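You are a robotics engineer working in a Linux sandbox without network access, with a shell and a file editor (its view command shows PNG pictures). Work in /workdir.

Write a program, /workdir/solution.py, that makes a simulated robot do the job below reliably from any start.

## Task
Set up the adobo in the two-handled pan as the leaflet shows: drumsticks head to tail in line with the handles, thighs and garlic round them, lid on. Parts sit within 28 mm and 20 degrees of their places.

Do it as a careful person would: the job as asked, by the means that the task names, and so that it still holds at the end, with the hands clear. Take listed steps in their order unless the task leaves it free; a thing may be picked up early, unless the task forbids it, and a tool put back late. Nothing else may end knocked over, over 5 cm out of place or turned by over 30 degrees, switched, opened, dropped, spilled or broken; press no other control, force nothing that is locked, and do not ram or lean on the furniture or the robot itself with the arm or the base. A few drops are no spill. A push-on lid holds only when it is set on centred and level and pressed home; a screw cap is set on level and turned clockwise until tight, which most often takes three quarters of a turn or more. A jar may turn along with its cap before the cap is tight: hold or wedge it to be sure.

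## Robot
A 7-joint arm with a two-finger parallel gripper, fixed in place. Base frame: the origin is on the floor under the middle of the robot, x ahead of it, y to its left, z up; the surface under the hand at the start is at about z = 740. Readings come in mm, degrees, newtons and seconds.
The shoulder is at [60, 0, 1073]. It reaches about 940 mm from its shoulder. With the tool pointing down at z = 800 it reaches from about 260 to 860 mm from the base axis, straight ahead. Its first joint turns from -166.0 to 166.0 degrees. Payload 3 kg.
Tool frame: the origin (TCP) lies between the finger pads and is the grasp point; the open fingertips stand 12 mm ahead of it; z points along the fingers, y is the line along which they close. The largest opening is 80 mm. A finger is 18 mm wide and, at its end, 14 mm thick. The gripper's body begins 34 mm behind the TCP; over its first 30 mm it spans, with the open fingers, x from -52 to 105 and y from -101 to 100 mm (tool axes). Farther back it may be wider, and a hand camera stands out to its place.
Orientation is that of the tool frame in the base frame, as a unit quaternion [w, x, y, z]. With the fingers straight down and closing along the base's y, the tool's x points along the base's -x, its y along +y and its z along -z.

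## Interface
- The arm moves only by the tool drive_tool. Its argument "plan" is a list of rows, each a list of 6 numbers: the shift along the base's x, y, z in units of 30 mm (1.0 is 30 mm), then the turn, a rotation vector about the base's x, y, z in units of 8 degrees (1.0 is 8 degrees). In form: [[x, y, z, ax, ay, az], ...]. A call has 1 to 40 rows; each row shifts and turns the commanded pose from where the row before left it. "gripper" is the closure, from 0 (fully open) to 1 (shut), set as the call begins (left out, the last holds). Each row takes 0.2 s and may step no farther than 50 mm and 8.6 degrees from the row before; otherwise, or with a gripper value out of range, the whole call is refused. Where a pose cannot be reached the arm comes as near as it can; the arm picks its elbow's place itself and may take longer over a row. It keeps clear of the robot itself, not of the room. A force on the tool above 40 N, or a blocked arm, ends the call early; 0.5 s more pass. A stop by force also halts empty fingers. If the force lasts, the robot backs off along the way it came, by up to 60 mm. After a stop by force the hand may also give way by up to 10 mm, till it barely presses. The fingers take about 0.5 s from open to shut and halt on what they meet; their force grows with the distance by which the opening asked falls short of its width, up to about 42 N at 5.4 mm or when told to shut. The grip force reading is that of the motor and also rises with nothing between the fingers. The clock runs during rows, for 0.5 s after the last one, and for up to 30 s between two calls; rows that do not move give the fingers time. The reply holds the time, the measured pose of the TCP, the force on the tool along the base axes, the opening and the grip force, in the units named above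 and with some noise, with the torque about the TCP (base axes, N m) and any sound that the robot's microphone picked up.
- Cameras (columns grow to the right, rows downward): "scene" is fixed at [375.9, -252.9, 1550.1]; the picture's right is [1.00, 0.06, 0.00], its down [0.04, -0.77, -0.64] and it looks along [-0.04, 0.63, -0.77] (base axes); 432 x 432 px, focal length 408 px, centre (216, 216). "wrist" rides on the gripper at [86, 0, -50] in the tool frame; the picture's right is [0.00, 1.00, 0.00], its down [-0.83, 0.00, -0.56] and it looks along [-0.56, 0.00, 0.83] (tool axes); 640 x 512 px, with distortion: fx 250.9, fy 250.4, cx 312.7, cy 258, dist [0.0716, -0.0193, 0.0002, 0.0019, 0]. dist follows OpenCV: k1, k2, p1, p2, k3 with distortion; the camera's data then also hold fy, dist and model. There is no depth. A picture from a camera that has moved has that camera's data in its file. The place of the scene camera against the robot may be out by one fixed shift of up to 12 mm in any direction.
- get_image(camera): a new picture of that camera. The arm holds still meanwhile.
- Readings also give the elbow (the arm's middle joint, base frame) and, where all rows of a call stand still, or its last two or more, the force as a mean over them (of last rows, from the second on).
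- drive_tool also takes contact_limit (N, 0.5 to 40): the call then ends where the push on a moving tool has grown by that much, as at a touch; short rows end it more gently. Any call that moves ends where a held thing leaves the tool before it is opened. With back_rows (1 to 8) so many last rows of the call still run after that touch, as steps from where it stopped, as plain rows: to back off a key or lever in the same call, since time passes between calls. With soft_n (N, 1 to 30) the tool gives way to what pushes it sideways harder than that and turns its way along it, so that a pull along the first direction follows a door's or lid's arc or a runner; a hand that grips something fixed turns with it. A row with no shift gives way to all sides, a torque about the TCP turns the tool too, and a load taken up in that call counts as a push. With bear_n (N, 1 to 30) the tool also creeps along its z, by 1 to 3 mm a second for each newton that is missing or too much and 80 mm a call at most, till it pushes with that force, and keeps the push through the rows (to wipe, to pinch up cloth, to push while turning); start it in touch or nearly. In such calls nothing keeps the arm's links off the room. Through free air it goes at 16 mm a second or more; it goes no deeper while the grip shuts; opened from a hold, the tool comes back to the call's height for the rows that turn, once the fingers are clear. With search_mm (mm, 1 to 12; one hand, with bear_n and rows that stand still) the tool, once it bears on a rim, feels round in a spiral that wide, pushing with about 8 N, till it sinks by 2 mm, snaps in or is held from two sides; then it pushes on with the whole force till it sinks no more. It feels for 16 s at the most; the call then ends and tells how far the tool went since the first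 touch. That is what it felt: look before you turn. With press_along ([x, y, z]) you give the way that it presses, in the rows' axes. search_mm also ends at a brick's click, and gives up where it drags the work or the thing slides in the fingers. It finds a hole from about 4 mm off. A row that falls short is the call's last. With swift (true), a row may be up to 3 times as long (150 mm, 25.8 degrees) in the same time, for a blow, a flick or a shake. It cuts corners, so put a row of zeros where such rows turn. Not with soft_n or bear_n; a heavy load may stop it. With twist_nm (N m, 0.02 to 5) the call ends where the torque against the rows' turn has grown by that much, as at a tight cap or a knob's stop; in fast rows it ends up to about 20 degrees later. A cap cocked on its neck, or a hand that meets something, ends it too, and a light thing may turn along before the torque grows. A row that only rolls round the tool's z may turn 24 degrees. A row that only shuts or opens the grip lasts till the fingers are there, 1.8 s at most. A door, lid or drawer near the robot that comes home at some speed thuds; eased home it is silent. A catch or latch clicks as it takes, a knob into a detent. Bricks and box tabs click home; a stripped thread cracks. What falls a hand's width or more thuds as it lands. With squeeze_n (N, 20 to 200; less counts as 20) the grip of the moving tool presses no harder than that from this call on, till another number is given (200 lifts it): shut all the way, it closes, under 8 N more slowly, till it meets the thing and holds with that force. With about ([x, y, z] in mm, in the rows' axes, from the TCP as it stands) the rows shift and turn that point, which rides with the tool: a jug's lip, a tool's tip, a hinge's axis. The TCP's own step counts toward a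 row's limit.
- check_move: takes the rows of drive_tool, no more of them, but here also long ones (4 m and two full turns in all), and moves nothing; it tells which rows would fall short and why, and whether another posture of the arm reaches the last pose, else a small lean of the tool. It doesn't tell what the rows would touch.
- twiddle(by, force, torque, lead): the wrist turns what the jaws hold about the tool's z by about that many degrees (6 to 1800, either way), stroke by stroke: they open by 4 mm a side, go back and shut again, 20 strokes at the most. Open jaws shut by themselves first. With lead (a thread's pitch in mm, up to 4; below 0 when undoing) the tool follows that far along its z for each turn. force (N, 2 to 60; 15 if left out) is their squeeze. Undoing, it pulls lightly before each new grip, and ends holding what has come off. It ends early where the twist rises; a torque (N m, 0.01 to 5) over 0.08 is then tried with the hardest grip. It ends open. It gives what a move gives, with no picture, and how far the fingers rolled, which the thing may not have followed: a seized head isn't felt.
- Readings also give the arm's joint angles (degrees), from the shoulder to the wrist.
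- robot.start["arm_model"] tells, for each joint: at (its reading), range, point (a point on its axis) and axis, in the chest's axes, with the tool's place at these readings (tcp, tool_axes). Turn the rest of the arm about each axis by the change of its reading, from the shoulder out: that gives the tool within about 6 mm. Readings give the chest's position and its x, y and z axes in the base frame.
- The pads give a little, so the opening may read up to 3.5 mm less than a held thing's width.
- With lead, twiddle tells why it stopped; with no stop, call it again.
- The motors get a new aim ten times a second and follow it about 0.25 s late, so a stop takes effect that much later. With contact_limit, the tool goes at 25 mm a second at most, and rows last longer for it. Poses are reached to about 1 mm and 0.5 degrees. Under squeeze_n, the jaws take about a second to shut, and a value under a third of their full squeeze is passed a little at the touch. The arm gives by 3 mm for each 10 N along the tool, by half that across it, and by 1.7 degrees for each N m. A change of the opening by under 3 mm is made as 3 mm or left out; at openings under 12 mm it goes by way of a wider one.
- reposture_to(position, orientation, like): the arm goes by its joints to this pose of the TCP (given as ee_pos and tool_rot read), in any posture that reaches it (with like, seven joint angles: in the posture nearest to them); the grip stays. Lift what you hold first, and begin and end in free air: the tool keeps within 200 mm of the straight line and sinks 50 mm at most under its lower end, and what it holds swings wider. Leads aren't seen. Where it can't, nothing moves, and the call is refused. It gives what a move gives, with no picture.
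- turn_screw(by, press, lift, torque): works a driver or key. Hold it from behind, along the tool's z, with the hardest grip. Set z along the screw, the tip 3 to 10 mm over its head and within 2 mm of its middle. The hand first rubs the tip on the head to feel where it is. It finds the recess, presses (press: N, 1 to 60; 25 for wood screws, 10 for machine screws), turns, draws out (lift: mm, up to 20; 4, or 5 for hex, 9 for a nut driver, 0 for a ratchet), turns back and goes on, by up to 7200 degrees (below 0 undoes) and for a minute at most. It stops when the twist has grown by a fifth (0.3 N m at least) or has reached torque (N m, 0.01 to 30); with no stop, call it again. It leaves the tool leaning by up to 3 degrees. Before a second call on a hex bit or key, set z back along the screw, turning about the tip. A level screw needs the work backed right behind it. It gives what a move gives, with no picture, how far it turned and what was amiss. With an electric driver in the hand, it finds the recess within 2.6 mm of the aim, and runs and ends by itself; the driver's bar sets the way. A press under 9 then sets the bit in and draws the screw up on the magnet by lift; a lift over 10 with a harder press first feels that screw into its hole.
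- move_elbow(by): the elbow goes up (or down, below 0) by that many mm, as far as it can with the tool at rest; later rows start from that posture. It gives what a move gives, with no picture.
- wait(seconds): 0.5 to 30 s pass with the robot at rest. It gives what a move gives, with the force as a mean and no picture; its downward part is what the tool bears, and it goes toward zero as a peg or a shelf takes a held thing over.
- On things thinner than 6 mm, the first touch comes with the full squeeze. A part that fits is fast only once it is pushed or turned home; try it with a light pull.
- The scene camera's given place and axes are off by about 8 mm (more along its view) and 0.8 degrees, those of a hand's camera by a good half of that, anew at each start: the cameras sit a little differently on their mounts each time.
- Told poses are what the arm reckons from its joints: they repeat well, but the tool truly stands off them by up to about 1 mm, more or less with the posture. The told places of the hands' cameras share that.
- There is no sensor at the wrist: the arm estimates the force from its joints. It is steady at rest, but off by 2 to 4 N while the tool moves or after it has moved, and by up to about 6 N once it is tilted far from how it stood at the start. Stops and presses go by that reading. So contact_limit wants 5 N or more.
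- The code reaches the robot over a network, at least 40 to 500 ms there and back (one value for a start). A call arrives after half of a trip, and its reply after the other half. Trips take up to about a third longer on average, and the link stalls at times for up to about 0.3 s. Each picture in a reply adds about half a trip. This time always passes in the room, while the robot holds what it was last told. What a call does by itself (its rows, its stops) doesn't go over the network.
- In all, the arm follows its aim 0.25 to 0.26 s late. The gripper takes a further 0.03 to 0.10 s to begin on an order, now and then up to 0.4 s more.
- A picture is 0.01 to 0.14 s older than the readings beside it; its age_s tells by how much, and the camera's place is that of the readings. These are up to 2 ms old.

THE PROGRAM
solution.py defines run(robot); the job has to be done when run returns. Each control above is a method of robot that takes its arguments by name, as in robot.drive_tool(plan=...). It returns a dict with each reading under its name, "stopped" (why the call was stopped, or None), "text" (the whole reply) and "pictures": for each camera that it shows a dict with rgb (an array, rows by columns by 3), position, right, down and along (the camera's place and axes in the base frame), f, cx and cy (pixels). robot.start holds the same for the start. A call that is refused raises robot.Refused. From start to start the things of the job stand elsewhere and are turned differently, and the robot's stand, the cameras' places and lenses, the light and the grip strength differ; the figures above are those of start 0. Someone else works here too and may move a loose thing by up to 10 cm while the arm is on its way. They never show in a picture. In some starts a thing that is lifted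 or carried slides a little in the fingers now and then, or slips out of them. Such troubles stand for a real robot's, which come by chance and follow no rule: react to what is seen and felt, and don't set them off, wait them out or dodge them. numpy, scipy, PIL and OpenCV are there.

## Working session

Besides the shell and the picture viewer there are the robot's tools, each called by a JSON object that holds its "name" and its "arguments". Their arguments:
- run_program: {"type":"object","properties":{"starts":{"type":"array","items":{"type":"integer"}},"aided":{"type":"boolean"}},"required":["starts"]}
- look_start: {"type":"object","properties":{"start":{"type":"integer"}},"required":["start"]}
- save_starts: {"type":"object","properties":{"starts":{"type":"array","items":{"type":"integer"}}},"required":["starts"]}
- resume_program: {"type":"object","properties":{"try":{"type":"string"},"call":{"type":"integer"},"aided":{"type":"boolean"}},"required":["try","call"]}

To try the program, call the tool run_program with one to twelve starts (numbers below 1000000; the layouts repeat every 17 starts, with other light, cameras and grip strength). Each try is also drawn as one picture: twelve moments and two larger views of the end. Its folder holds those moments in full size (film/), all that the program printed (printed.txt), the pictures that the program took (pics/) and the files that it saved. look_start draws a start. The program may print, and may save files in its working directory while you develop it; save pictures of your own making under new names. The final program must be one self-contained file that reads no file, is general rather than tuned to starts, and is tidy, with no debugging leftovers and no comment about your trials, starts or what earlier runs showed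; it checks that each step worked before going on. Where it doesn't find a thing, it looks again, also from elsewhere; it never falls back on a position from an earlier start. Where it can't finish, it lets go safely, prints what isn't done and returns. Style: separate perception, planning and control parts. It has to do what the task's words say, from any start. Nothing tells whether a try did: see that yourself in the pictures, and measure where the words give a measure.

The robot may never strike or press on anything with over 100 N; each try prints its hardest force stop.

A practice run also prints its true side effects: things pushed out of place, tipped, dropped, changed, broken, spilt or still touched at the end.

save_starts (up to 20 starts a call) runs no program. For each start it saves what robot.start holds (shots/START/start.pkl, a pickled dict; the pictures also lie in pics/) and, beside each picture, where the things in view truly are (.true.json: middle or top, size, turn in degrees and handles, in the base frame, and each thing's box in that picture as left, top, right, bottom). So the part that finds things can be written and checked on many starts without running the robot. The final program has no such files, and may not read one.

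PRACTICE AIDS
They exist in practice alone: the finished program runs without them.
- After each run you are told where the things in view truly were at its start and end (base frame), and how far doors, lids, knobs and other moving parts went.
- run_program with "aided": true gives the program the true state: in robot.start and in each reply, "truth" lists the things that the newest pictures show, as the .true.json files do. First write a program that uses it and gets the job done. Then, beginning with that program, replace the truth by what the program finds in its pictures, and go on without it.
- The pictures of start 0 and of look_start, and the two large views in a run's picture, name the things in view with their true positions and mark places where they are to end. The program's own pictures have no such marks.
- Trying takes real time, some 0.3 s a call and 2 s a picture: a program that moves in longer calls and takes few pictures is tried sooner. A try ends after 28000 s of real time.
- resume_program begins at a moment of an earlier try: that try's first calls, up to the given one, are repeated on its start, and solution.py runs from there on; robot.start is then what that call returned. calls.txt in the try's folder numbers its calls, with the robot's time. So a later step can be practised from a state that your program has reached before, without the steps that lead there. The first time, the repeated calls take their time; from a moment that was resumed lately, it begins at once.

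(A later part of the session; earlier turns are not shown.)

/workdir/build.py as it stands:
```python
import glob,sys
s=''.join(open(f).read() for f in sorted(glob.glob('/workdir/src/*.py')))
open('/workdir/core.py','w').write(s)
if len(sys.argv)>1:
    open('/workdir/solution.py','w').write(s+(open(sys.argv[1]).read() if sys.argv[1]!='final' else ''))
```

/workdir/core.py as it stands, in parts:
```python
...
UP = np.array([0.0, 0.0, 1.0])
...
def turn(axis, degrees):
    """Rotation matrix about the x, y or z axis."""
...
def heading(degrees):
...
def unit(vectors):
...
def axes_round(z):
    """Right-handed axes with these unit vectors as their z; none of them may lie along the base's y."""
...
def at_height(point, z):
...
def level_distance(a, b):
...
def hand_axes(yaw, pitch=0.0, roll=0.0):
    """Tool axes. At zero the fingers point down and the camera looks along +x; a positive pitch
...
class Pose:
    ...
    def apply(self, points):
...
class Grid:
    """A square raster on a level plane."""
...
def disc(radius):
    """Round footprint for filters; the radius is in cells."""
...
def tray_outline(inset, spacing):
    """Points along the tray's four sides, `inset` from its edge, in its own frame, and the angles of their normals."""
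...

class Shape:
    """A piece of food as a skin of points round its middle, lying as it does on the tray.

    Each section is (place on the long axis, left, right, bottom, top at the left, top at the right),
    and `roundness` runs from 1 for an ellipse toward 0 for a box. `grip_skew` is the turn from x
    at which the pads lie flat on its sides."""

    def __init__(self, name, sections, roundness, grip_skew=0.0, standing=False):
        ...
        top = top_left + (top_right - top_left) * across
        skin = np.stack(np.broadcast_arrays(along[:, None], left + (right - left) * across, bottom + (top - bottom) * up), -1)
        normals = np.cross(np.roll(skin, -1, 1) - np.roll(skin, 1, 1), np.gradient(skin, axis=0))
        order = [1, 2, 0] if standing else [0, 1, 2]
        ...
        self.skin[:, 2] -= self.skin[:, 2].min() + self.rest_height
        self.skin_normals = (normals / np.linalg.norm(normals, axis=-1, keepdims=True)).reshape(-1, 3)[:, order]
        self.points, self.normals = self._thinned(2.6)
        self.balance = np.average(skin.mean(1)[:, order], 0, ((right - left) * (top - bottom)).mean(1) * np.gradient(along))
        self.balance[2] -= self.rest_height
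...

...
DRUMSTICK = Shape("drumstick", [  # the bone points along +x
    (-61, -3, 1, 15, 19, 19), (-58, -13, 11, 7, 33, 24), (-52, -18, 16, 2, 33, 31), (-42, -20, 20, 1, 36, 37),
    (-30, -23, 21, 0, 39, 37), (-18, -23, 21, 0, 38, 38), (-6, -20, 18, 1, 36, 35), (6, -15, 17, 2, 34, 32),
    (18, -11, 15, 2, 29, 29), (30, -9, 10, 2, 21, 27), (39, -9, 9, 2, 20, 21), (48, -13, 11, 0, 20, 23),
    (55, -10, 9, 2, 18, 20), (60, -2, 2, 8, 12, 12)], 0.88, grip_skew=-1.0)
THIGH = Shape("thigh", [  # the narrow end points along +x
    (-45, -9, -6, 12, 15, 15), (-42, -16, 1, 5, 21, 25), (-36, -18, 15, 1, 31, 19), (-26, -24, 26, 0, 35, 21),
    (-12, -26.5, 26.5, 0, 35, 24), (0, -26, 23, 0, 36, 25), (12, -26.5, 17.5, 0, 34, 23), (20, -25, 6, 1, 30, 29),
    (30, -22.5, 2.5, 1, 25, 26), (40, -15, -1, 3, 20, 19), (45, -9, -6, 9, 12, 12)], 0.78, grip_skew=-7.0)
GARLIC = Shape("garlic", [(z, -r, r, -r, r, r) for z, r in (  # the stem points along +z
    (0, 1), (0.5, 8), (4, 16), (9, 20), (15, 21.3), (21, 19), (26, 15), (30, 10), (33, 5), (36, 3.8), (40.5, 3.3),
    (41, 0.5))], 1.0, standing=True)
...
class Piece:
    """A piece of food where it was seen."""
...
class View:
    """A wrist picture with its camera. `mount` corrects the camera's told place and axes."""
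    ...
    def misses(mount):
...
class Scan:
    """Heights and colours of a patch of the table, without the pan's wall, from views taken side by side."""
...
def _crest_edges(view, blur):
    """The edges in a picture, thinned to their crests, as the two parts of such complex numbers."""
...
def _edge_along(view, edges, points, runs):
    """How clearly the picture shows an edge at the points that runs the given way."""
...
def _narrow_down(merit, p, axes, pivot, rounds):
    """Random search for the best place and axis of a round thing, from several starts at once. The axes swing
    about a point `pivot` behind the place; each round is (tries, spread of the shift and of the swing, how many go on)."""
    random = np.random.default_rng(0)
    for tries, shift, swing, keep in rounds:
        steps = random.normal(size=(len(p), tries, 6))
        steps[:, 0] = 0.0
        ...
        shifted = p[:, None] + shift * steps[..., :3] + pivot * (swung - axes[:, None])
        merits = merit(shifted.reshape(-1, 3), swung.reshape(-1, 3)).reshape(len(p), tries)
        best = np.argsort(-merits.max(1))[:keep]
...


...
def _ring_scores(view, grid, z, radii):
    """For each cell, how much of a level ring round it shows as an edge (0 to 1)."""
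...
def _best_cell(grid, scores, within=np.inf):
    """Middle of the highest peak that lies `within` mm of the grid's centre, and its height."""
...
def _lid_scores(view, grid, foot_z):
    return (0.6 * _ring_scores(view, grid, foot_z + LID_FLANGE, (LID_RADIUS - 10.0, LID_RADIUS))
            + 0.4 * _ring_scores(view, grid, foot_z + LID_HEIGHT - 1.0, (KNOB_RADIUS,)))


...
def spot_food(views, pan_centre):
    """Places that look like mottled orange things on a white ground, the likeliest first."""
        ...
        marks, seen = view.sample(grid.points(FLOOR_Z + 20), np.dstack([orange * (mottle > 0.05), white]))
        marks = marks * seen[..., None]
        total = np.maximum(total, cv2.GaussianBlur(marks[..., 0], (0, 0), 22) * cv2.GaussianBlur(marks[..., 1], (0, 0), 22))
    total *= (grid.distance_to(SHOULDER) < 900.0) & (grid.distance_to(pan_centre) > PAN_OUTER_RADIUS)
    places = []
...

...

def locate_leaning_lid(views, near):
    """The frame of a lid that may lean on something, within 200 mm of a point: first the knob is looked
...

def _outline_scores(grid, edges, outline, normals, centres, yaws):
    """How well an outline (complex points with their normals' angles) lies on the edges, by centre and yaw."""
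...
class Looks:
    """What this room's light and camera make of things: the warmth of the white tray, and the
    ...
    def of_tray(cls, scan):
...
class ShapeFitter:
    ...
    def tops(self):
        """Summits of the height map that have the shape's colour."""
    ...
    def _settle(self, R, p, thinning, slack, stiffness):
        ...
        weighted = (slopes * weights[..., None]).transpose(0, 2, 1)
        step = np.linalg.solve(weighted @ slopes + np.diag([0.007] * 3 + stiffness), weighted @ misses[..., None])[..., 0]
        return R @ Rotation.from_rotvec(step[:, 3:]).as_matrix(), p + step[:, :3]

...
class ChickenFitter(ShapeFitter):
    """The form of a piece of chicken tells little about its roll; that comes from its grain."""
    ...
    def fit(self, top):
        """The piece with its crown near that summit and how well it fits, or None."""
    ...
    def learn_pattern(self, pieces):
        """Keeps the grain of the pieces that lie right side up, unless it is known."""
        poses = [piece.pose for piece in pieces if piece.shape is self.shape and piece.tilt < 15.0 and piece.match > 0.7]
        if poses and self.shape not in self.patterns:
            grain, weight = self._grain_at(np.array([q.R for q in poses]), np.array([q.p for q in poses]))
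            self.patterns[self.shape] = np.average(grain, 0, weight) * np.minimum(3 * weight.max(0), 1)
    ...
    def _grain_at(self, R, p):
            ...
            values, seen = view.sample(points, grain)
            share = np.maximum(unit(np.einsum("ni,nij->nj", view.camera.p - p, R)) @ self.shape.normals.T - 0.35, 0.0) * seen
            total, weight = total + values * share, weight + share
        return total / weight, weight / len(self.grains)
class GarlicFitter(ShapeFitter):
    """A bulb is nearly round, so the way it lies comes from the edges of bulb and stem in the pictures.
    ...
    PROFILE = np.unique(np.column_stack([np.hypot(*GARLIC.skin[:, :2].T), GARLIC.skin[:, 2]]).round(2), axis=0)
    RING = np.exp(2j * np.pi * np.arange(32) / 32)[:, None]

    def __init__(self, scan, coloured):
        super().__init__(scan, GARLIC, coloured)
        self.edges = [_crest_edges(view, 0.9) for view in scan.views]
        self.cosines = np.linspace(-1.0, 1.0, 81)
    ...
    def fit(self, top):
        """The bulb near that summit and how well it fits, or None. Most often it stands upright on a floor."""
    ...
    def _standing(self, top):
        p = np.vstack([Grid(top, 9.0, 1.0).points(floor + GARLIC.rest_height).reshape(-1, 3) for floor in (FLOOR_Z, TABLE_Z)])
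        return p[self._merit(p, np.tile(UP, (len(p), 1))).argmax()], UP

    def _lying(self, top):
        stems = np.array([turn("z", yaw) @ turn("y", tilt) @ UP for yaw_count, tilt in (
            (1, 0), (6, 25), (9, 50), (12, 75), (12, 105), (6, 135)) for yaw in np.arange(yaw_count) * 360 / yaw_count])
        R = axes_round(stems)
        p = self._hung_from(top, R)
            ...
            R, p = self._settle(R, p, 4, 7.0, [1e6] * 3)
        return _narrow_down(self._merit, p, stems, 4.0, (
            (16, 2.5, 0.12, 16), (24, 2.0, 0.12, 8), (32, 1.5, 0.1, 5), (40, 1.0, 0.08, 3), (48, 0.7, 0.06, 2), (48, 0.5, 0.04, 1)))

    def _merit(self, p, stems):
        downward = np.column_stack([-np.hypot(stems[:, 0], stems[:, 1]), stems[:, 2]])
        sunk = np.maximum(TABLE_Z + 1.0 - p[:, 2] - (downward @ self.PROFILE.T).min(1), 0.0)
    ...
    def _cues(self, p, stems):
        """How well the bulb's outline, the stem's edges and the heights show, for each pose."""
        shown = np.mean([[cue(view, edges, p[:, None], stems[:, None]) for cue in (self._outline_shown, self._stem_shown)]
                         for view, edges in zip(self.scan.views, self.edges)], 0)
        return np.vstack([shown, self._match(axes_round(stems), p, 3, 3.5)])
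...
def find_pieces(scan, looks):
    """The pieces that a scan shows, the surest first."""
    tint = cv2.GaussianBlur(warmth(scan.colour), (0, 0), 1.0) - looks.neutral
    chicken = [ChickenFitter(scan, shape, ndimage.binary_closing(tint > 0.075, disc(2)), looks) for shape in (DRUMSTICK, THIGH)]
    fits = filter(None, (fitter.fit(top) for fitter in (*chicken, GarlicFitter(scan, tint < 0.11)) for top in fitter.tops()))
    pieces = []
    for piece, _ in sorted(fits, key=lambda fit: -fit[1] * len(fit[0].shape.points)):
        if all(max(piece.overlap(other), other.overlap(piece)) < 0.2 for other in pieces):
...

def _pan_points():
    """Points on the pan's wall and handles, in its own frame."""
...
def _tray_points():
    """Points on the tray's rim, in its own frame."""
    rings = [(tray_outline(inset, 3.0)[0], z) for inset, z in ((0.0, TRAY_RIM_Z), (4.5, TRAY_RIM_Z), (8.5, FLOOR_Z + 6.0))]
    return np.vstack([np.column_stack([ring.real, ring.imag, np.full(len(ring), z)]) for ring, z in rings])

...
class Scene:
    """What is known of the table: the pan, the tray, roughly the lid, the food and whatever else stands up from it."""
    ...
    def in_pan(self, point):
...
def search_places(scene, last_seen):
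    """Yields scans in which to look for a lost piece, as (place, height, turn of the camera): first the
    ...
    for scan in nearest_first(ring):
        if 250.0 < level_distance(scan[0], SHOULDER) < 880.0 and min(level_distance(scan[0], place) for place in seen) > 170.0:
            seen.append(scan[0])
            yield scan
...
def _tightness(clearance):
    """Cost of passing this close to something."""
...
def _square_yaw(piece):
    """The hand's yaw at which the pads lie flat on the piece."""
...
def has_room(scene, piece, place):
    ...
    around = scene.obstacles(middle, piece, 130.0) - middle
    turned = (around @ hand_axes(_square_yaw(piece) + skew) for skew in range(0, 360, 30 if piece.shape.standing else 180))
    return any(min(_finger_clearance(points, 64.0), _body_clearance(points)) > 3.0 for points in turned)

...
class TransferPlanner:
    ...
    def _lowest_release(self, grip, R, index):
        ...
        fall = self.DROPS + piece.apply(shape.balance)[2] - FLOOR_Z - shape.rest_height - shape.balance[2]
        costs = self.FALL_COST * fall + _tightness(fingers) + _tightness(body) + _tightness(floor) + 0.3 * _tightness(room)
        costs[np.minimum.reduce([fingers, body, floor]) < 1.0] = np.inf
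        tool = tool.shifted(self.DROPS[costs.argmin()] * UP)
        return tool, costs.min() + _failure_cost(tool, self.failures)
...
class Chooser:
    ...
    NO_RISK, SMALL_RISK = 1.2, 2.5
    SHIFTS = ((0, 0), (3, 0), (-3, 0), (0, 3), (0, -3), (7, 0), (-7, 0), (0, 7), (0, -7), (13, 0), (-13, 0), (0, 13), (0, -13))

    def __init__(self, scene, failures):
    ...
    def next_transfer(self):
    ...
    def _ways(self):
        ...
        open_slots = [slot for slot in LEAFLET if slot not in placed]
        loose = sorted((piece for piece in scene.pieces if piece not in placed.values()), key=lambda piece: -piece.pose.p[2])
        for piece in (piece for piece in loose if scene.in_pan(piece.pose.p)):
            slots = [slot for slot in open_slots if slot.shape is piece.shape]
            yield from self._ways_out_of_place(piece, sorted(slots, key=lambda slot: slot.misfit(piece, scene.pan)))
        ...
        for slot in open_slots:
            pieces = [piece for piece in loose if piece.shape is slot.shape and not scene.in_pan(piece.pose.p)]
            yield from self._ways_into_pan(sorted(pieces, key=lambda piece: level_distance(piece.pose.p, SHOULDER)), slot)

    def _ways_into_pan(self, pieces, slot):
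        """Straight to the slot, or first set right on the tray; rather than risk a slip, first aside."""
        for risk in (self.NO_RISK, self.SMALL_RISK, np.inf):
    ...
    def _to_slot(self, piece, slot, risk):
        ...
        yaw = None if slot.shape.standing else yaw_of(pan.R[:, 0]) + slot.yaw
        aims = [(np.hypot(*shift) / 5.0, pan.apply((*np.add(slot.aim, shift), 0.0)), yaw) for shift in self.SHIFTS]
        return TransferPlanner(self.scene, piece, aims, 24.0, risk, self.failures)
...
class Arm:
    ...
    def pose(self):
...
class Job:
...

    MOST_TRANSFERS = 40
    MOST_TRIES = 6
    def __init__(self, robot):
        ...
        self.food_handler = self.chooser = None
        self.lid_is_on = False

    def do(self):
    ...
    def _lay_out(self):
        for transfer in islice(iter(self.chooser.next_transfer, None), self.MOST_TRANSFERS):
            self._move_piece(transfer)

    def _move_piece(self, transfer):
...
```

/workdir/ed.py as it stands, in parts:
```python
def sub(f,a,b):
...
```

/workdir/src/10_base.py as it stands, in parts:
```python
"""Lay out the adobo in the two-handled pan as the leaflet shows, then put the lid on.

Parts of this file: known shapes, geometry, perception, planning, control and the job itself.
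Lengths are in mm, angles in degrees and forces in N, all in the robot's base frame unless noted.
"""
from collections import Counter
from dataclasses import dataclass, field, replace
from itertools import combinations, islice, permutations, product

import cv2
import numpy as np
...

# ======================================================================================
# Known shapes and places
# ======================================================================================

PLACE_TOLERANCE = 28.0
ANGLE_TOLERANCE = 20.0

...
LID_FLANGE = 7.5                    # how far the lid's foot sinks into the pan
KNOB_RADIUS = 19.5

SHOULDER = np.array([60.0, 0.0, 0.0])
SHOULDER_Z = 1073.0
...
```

```bash
cd /workdir; cp core.py tmp/core_old.py; python3 - <<'EOF'
from ed import *
F='src/25_shapes.py'
sub(F,'''        skin = np.stack(np.broadcast_arrays(along[:, None], left + (right - left) * across, bottom + (top - bottom) * up), -1)
''','''        width, height = right - left, top - bottom
        skin = np.stack(np.broadcast_arrays(along[:, None], left + width * across, bottom + height * up), -1)
''')
sub(F,'''0, ((right - left) * (top - bottom)).mean(1) * np.gradient(along))''','''0, (width * height).mean(1) * np.gradient(along))''')
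sub(F,'''(normals / np.linalg.norm(normals, axis=-1, keepdims=True)).reshape''','''unit(normals).reshape''')
sub(F,'''class Shape:
''','''# ======================================================================================
# The food and its places on the leaflet
# ======================================================================================

class Shape:
''')
sub(F,'''    and `roundness` runs from 1 for an ellipse toward 0 for a box. `grip_skew` is the turn from x
    at which the pads lie flat on its sides."""''','''    and `roundness` runs from 1 for an ellipse toward 0 for a box. `grip_skew` is the turn from x
    at which the pads lie flat on its sides. The long axis of a `standing` shape is upright."""''')
F='src/35_cookware.py'
sub(F,'''    """Random search for the best place and axis of a round thing, from several starts at once. The axes swing
    about a point `pivot` behind the place; each round is (tries, spread of the shift and of the swing, how many go on)."""''',
'''    """Random search for the best place and axis of a round thing, from several guesses at once.
    The axes swing about a point `pivot` behind the place. Each round is given as
    (samples per guess, spread of the shift, spread of the swing, how many guesses go on)."""''')
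sub(F,'''    for tries, shift, swing, keep in rounds:
        steps = random.normal(size=(len(p), tries, 6))''','''    for samples, shift, swing, keep in rounds:
        steps = random.normal(size=(len(p), samples, 6))''')
sub(F,'.reshape(len(p), tries)','.reshape(len(p), samples)')
sub(F,'''        marks = marks * seen[..., None]
        total = np.maximum(total, cv2.GaussianBlur(marks[..., 0], (0, 0), 22) * cv2.GaussianBlur(marks[..., 1], (0, 0), 22))
''','''        total = np.maximum(total, cv2.GaussianBlur(marks * seen[..., None], (0, 0), 22).prod(-1))
''')
cut(F,'def locate_leaning_lid','def _outline_scores','''def _lid_merit(views, blur):
    """A function that tells how clearly the views show lids whose knobs have the given tops and axes."""
    rim_z = LID_FLANGE - KNOB_TOP
    rings = ((KNOB_RADIUS, 0.0, 15), (LID_RADIUS, rim_z, 9), (LID_RADIUS - 10.0, rim_z, 9))
    points = np.array([radius * heading(angle) + z * UP for radius, z, step in rings for angle in range(0, 360, step)])
    runs = unit(np.cross(UP, points))
    edges = [_crest_edges(view, blur) for view in views]

    def merit(knobs, axes):
        R = axes_round(axes).transpose(0, 2, 1)
        return np.mean([_edge_along(view, image, knobs[:, None] + points @ R, runs @ R).mean(1)
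                        for view, image in zip(views, edges)], 0)
    return merit


def locate_leaning_lid(views, near):
    """The frame of a lid that may lean on something, within 200 mm of a point: first the knob is looked
    for at every height, then the rim round it. The origin is the middle of its foot. None if there is none."""
    grid, knobs = Grid(near, 230.0, 1.25), []
    for z in np.arange(TABLE_Z - 4.0, RIM_Z + 10.0, 4.0) + LID_HEIGHT:
        scores = np.mean([_ring_scores(view, grid, z, (KNOB_RADIUS,)) for view in views], 0)
        knobs.append(at_height(_best_cell(grid, scores, 200.0)[0], z))
    slopes = Grid((0.0, 0.0), 0.7, 0.05).points(1.0).reshape(-1, 3)
    leans = unit(slopes[np.hypot(slopes[:, 0], slopes[:, 1]) <= 0.7])
    rough, fine = _lid_merit(views, 2.2), _lid_merit(views, 1.0)
    axes = np.array([leans[rough(np.tile(knob, (len(leans), 1)), leans).argmax()] for knob in knobs])
    rounds = [(60, 2.0 * 0.8 ** k, 0.02 * 0.8 ** k, 8 - k) for k in range(8)]
    knob, axis = _narrow_down(fine, np.array(knobs), axes, 0.0, rounds)
    return Pose(knob - KNOB_TOP * axis, axes_round(axis)) if fine(knob[None], axis[None])[0] > 0.25 else None


''')
sub(F,'foot_z + LID_HEIGHT - 1.0, (KNOB_RADIUS,)','foot_z + KNOB_TOP, (KNOB_RADIUS,)')
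sub('src/10_base.py','KNOB_RADIUS = 19.5\n','KNOB_RADIUS = 19.5\nKNOB_TOP = LID_HEIGHT - 1.0         # of its upper edge over the lid\'s foot\n')
F='src/40_pieces.py'
sub(F,'''        step = np.linalg.solve(weighted @ slopes + np.diag([0.007] * 3 + stiffness), weighted @ misses[..., None])[..., 0]
''','''        damping = np.diag([0.007] * 3 + stiffness)
        step = np.linalg.solve(weighted @ slopes + damping, weighted @ misses[..., None])[..., 0]
''')
sub(F,'''        poses = [piece.pose for piece in pieces if piece.shape is self.shape and piece.tilt < 15.0 and piece.match > 0.7]
''','''        poses = [piece.pose for piece in pieces
                 if piece.shape is self.shape and piece.tilt < 15.0 and piece.match > 0.7]
''')
sub(F,'''            share = np.maximum(unit(np.einsum("ni,nij->nj", view.camera.p - p, R)) @ self.shape.normals.T - 0.35, 0.0) * seen
''','''            to_camera = unit(np.einsum("ni,nij->nj", view.camera.p - p, R))
            share = np.maximum(to_camera @ self.shape.normals.T - 0.35, 0.0) * seen
''')
sub(F,'''        p = np.vstack([Grid(top, 9.0, 1.0).points(floor + GARLIC.rest_height).reshape(-1, 3) for floor in (FLOOR_Z, TABLE_Z)])
''','''        around = Grid(top, 9.0, 1.0)
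        p = np.vstack([around.points(floor + GARLIC.rest_height).reshape(-1, 3) for floor in (FLOOR_Z, TABLE_Z)])
''')
cut(F,'        stems = np.array([turn("z", yaw) @ turn("y", tilt)','        R = axes_round(stems)','''        stems = np.array([turn("z", yaw) @ turn("y", tilt) @ UP
                          for tilt, count in self.YAWS_BY_TILT.items() for yaw in np.arange(count) * 360 / count])
''')
cut(F,'        return _narrow_down(self._merit, p, stems, 4.0, (','\n    def _merit','''        return _narrow_down(self._merit, p, stems, 4.0, self.ROUNDS)
''')
sub(F,'''    RING = np.exp(2j * np.pi * np.arange(32) / 32)[:, None]
''','''    RING = np.exp(2j * np.pi * np.arange(32) / 32)[:, None]
    YAWS_BY_TILT = {0: 1, 25: 6, 50: 9, 75: 12, 105: 12, 135: 6}
    ROUNDS = ((16, 2.5, 0.12, 16), (24, 2.0, 0.12, 8), (32, 1.5, 0.1, 5),
              (40, 1.0, 0.08, 3), (48, 0.7, 0.06, 2), (48, 0.5, 0.04, 1))
''')
sub(F,'''        shown = np.mean([[cue(view, edges, p[:, None], stems[:, None]) for cue in (self._outline_shown, self._stem_shown)]
''','''        cues = (self._outline_shown, self._stem_shown)
        shown = np.mean([[cue(view, edges, p[:, None], stems[:, None]) for cue in cues]
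''')
cut(F,'    chicken = [ChickenFitter(scan, shape, ndimage','    pieces = []\n','''    orange = ndimage.binary_closing(tint > 0.075, disc(2))
    chicken = [ChickenFitter(scan, shape, orange, looks) for shape in (DRUMSTICK, THIGH)]
    fitters = (*chicken, GarlicFitter(scan, tint < 0.11))
    fits = filter(None, (fitter.fit(top) for fitter in fitters for top in fitter.tops()))
''')
F='src/45_scene.py'
sub(F,'''    rings = [(tray_outline(inset, 3.0)[0], z) for inset, z in ((0.0, TRAY_RIM_Z), (4.5, TRAY_RIM_Z), (8.5, FLOOR_Z + 6.0))]
''','''    profile = ((0.0, TRAY_RIM_Z), (4.5, TRAY_RIM_Z), (8.5, FLOOR_Z + 6.0))
    rings = [(tray_outline(inset, 3.0)[0], z) for inset, z in profile]
''')
sub(F,'''def _pan_points():''','''# ======================================================================================
# Perception: what is known of the table
# ======================================================================================

def _pan_points():''')
F='src/50_viewplan.py'
sub(F,'''        if 250.0 < level_distance(scan[0], SHOULDER) < 880.0 and min(level_distance(scan[0], place) for place in seen) > 170.0:
''','''        unseen = all(level_distance(scan[0], place) > 170.0 for place in seen)
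        if unseen and 250.0 < level_distance(scan[0], SHOULDER) < 880.0:
''')
F='src/55_plan.py'
sub(F,'''    turned = (around @ hand_axes(_square_yaw(piece) + skew) for skew in range(0, 360, 30 if piece.shape.standing else 180))
''','''    skews = range(0, 360, 30 if piece.shape.standing else 180)
    turned = (around @ hand_axes(_square_yaw(piece) + skew) for skew in skews)
''')
sub(F,'''        costs = self.FALL_COST * fall + _tightness(fingers) + _tightness(body) + _tightness(floor) + 0.3 * _tightness(room)
        costs[np.minimum.reduce([fingers, body, floor]) < 1.0] = np.inf
''','''        clearances = np.array([fingers, body, floor])
        costs = self.FALL_COST * fall + _tightness(clearances).sum(0) + 0.3 * _tightness(room)
        costs[clearances.min(0) < 1.0] = np.inf
''')
F='src/57_choose.py'
sub(F,'''    SHIFTS = ((0, 0), (3, 0), (-3, 0), (0, 3), (0, -3), (7, 0), (-7, 0), (0, 7), (0, -7), (13, 0), (-13, 0), (0, 13), (0, -13))
''','''    OFF_AIM = [(0, 0)] + [shift for d in (3, 7, 13) for shift in ((d, 0), (-d, 0), (0, d), (0, -d))]
''')
sub(F,'self.SHIFTS','self.OFF_AIM')
sub(F,'''        loose = sorted((piece for piece in scene.pieces if piece not in placed.values()), key=lambda piece: -piece.pose.p[2])
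        for piece in (piece for piece in loose if scene.in_pan(piece.pose.p)):
''','''        loose = [piece for piece in scene.pieces if piece not in placed.values()]
        astray = [piece for piece in loose if scene.in_pan(piece.pose.p)]
        waiting = [piece for piece in loose if piece not in astray]
        waiting.sort(key=lambda piece: level_distance(piece.pose.p, SHOULDER))
        for piece in sorted(astray, key=lambda piece: -piece.pose.p[2]):
''')
cut(F,'''            pieces = [piece for piece in loose if piece.shape is slot.shape''','''
    def _ways_into_pan''','''            yield from self._ways_into_pan([piece for piece in waiting if piece.shape is slot.shape], slot)
''')
F='src/70_job.py'
sub(F,'''        for transfer in islice(iter(self.chooser.next_transfer, None), self.MOST_TRANSFERS):
            self._move_piece(transfer)
''','''        for transfer in islice(iter(self.chooser.next_transfer, None), self.transfers_left):
            self.transfers_left -= 1
            self._move_piece(transfer)
''')
sub(F,'''        self.lid_is_on = False
''','''        self.transfers_left = self.MOST_TRANSFERS
        self.lid_is_on = False
''')
sub(F,'MOST_TRANSFERS = 40','MOST_TRANSFERS = 50')
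EOF
python3 build.py;  grep -n '.\{121,\}' src/*.py | cut -c1-175
cat > t_same.py <<'EOF'
import sys,pickle,numpy as np; sys.path.insert(0,'tmp')
import core,core_old
def res(m):
    out=[]
    D=pickle.load(open('runs/019_start81/data.pkl','rb')); V=lambda i:m.View(D[i]['pic'],m.Pose(*D[i]['tool']),D[i]['w'],D[-1]['mount'])
    out.append(np.ravel(m.spot_food([V(0),V(1),V(2)],np.array([608.,100,0]))))
    for i in (24,60):
        s=m.Scan([V(k) for k in range(i,i+3)],D[i]['centre'],m.Pose(*D[i]['pan']))
        out.append(np.ravel([np.r_[p.pose.p,p.pose.R.ravel()] for p in m.find_pieces(s,m.Looks.of_tray(s))]))
    D=pickle.load(open('runs/017_start72/data.pkl','rb')); r=m.locate_leaning_lid([V(k) for k in (14,15,16)],D[14]['centre']); out.append(np.r_[r.p,r.R.ravel()])
    sc=m.Scene(m.Pose(np.array([404,473,0.]),m.turn('z',-42)),m.Pose(np.array([594,248,0.]),m.turn('z',-46)),None)
    sc.pieces=[m.Piece(m.DRUMSTICK,m.Pose(sc.tray.apply((-35,y,763.)),sc.tray.R)) for y in (26,-122,-48)]
    t=m.Chooser(sc,[]).next_transfer(); out.append(np.r_[t.cost,t.grip.pose.p,t.release.p])
    out.append(np.ravel([s[0] for s in m.search_places(sc,sc.pan.p)]))
    return out
for a,b in zip(res(core),res(core_old)): print(a.shape,b.shape,np.abs(a-b).max())
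EOF
python3 t_same.py
```

```text
(9,) (9,) 0.0
(60,) (60,) 0.0
(24,) (24,) 0.0
(12,) (12,) 0.0
(7,) (7,) 0.0
(39,) (39,) 0.0
```

```bash
cd /workdir; python3 - <<'EOF'
from ed import *
cut('src/10_base.py','"""Lay out the adobo','from collections','''"""Lay out the adobo in the two-handled pan as the leaflet shows, then put the lid on.

Perception finds the pan, the tray, the lid and each piece of food in pictures of the wrist camera.
Planning picks the next piece, a grip and a release that keep the hand clear of everything seen.
Control carries these out with guarded moves. The job looks again after every move and goes on
from what it sees, so a piece that has slipped, tipped over or been moved is dealt with like any other.

Lengths are in mm, angles in degrees and forces in N, all in the robot's base frame unless noted.
"""
''')
sub('src/10_base.py','# Known shapes and places','# Tolerances, and the sizes of the cookware and the robot')
EOF
python3 build.py final; wc -l solution.py; ls runs/016_start68; sed -n '/^class Job/,$p' solution.py; grep -n "open(\|pickle\|truth\|log(\|start [0-9]\|trial\|debug" solution.py
```

```text
2070 solution.py
calls.txt
data.pkl
film
film.png
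log.txt
pics
printed.txt
solution.py
class Job:
    """Follows the leaflet step by step, and looks after each step whether it worked."""

    MOST_TRANSFERS = 50
    MOST_TRIES = 6

    def __init__(self, robot):
        self.arm = Arm(robot)
        self.lookout = Lookout(self.arm)
        self.lid_handler = LidHandler(self.arm, self.lookout)
        self.food_handler = self.chooser = None
        self.transfers_left = self.MOST_TRANSFERS
        self.lid_is_on = False

    def do(self):
        lookout = self.lookout
        self._persist(lookout.first_look)
        self._persist(lookout.take_stock, lookout.scene.tray.p)
        self.food_handler = FoodHandler(self.arm, lookout.scene)
        self.chooser = Chooser(lookout.scene, self.food_handler.failures)
        self._lay_out()
        if lookout.lost:                # with the tray emptied, a hidden piece may show
            lookout.lost = 0
            self._persist(lookout.review, lookout.scene.tray.p)
            self._lay_out()
        for _ in range(self.MOST_TRIES):
            if self._close_pan():
                return
            self._lay_out()

    def not_done(self):
        filled = self.lookout.scene.filled() if self.lookout.scene else ()
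        return ([f"the {slot.shape.name} at {slot.place}" for slot in LEAFLET if slot not in filled]
                + ([] if self.lid_is_on else ["the lid"]))

    def stand_back(self):
        """Lets go of anything held as low as it can, and takes the hand up and out of the way."""
        arm = self.arm
        try:
            if arm.holding:
                arm.feel_to(arm.pose.raised_to(FLOOR_Z + 20.0))
                arm.open_to(FULL_OPENING)
            arm.travel(survey_pose(azimuth(arm.pose.p)), FULL_OPENING)
        except Setback as setback:
            print(f"While standing back: {setback}.")

    def _persist(self, step, *arguments):
        for _ in range(self.MOST_TRIES - 1):
            try:
                return step(*arguments)
            except Setback as setback:
                print(f"Trying again: {setback}.")
        return step(*arguments)

    def _lay_out(self):
        for transfer in islice(iter(self.chooser.next_transfer, None), self.transfers_left):
            self.transfers_left -= 1
            self._move_piece(transfer)

    def _move_piece(self, transfer):
        """Carries out one transfer, and looks at what has come of it."""
        scene = self.lookout.scene
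        try:
            self.food_handler.carry_out(transfer)
            places = [transfer.release.p]
        except Setback as setback:
            print(f"Looking again: {setback}.")
            places = [self.arm.pose.p]
        if not scene.in_pan(places[0]) and (scene.in_pan(transfer.piece.pose.p) or scene.in_pan(transfer.release.p)):
            places.append(scene.pan.p)
        self._persist(self.lookout.review, *places)

    def _close_pan(self):
        """Puts the lid on and tells whether it sits. If not, it is cleared away and the pan is looked at anew."""
        handler = self.lid_handler
        try:
            handler.put_on()
        except Setback as setback:
            print(f"Looking again: {setback}.")
        last_seen = self.arm.pose.p
        self.lid_is_on = self._persist(handler.is_on)
        if not self.lid_is_on:
            if handler.home:
                self._persist(handler.clear_away, last_seen)
            self._persist(self.lookout.review, self.lookout.scene.pan.p)
        return self.lid_is_on


def run(robot):
    job = Job(robot)
    try:
        job.do()
    except (Setback, robot.Refused) as trouble:
        print(f"Stopping: {trouble}.")
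    job.stand_back()
    not_done = job.not_done()
    print(f"Not done: {', '.join(not_done)}." if not_done else "The adobo is laid out and the lid is on.")
432:        shade = np.log(cv2.GaussianBlur(view.rgb.astype(np.float32), (0, 0), 0.7) + 12)
499:    slope = _slopes(np.log(view.rgb.astype(np.float32) + 12), blur)
530:    shade = np.log(cv2.GaussianBlur(view.rgb.astype(np.float32), (0, 0), 0.8) + 12)
586:        shade = np.log(rgb.mean(-1) + 12)
776:    shade = np.log(rgb[..., 1] + 12)
951:    edges = _edges(np.log(view.rgb.astype(np.float32) + 12), 2.0, 0.012)
```

```bash
cd /workdir; ls; wc -l solution.py; python3 -c "import ast;ast.parse(open('solution.py').read())"
```

```text
build.py
carve.py
core.py
dev_collect.py
devlib.py
devlib8.py
devtail.py
dl.py
droptail.py
ed.py
explore1.py
explore2.py
explore3.py
fliptail.py
g_fit.py
g_lib.py
g_run.sh
g_set.py
g_sum.py
g_test.py
geo.py
gl.py
gs.py
hl.py
leaf.py
leaf2.py
leaf3.py
lf.py
lg.py
lidtail.py
log.txt
mont.py
movetail.py
pics
runs
shots
sol_014.py
sol_016.py
solution.py
src
src_bak_ctx4
src_bak_ctx5
st.py
start0
t_basin.py
t_bright.py
t_cook.py
t_fit.py
t_hover.py
t_plan.py
t_resume.py
t_same.py
t_shape.py
t_shape2.py
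t_tray.py
tmp
2070 solution.py
```

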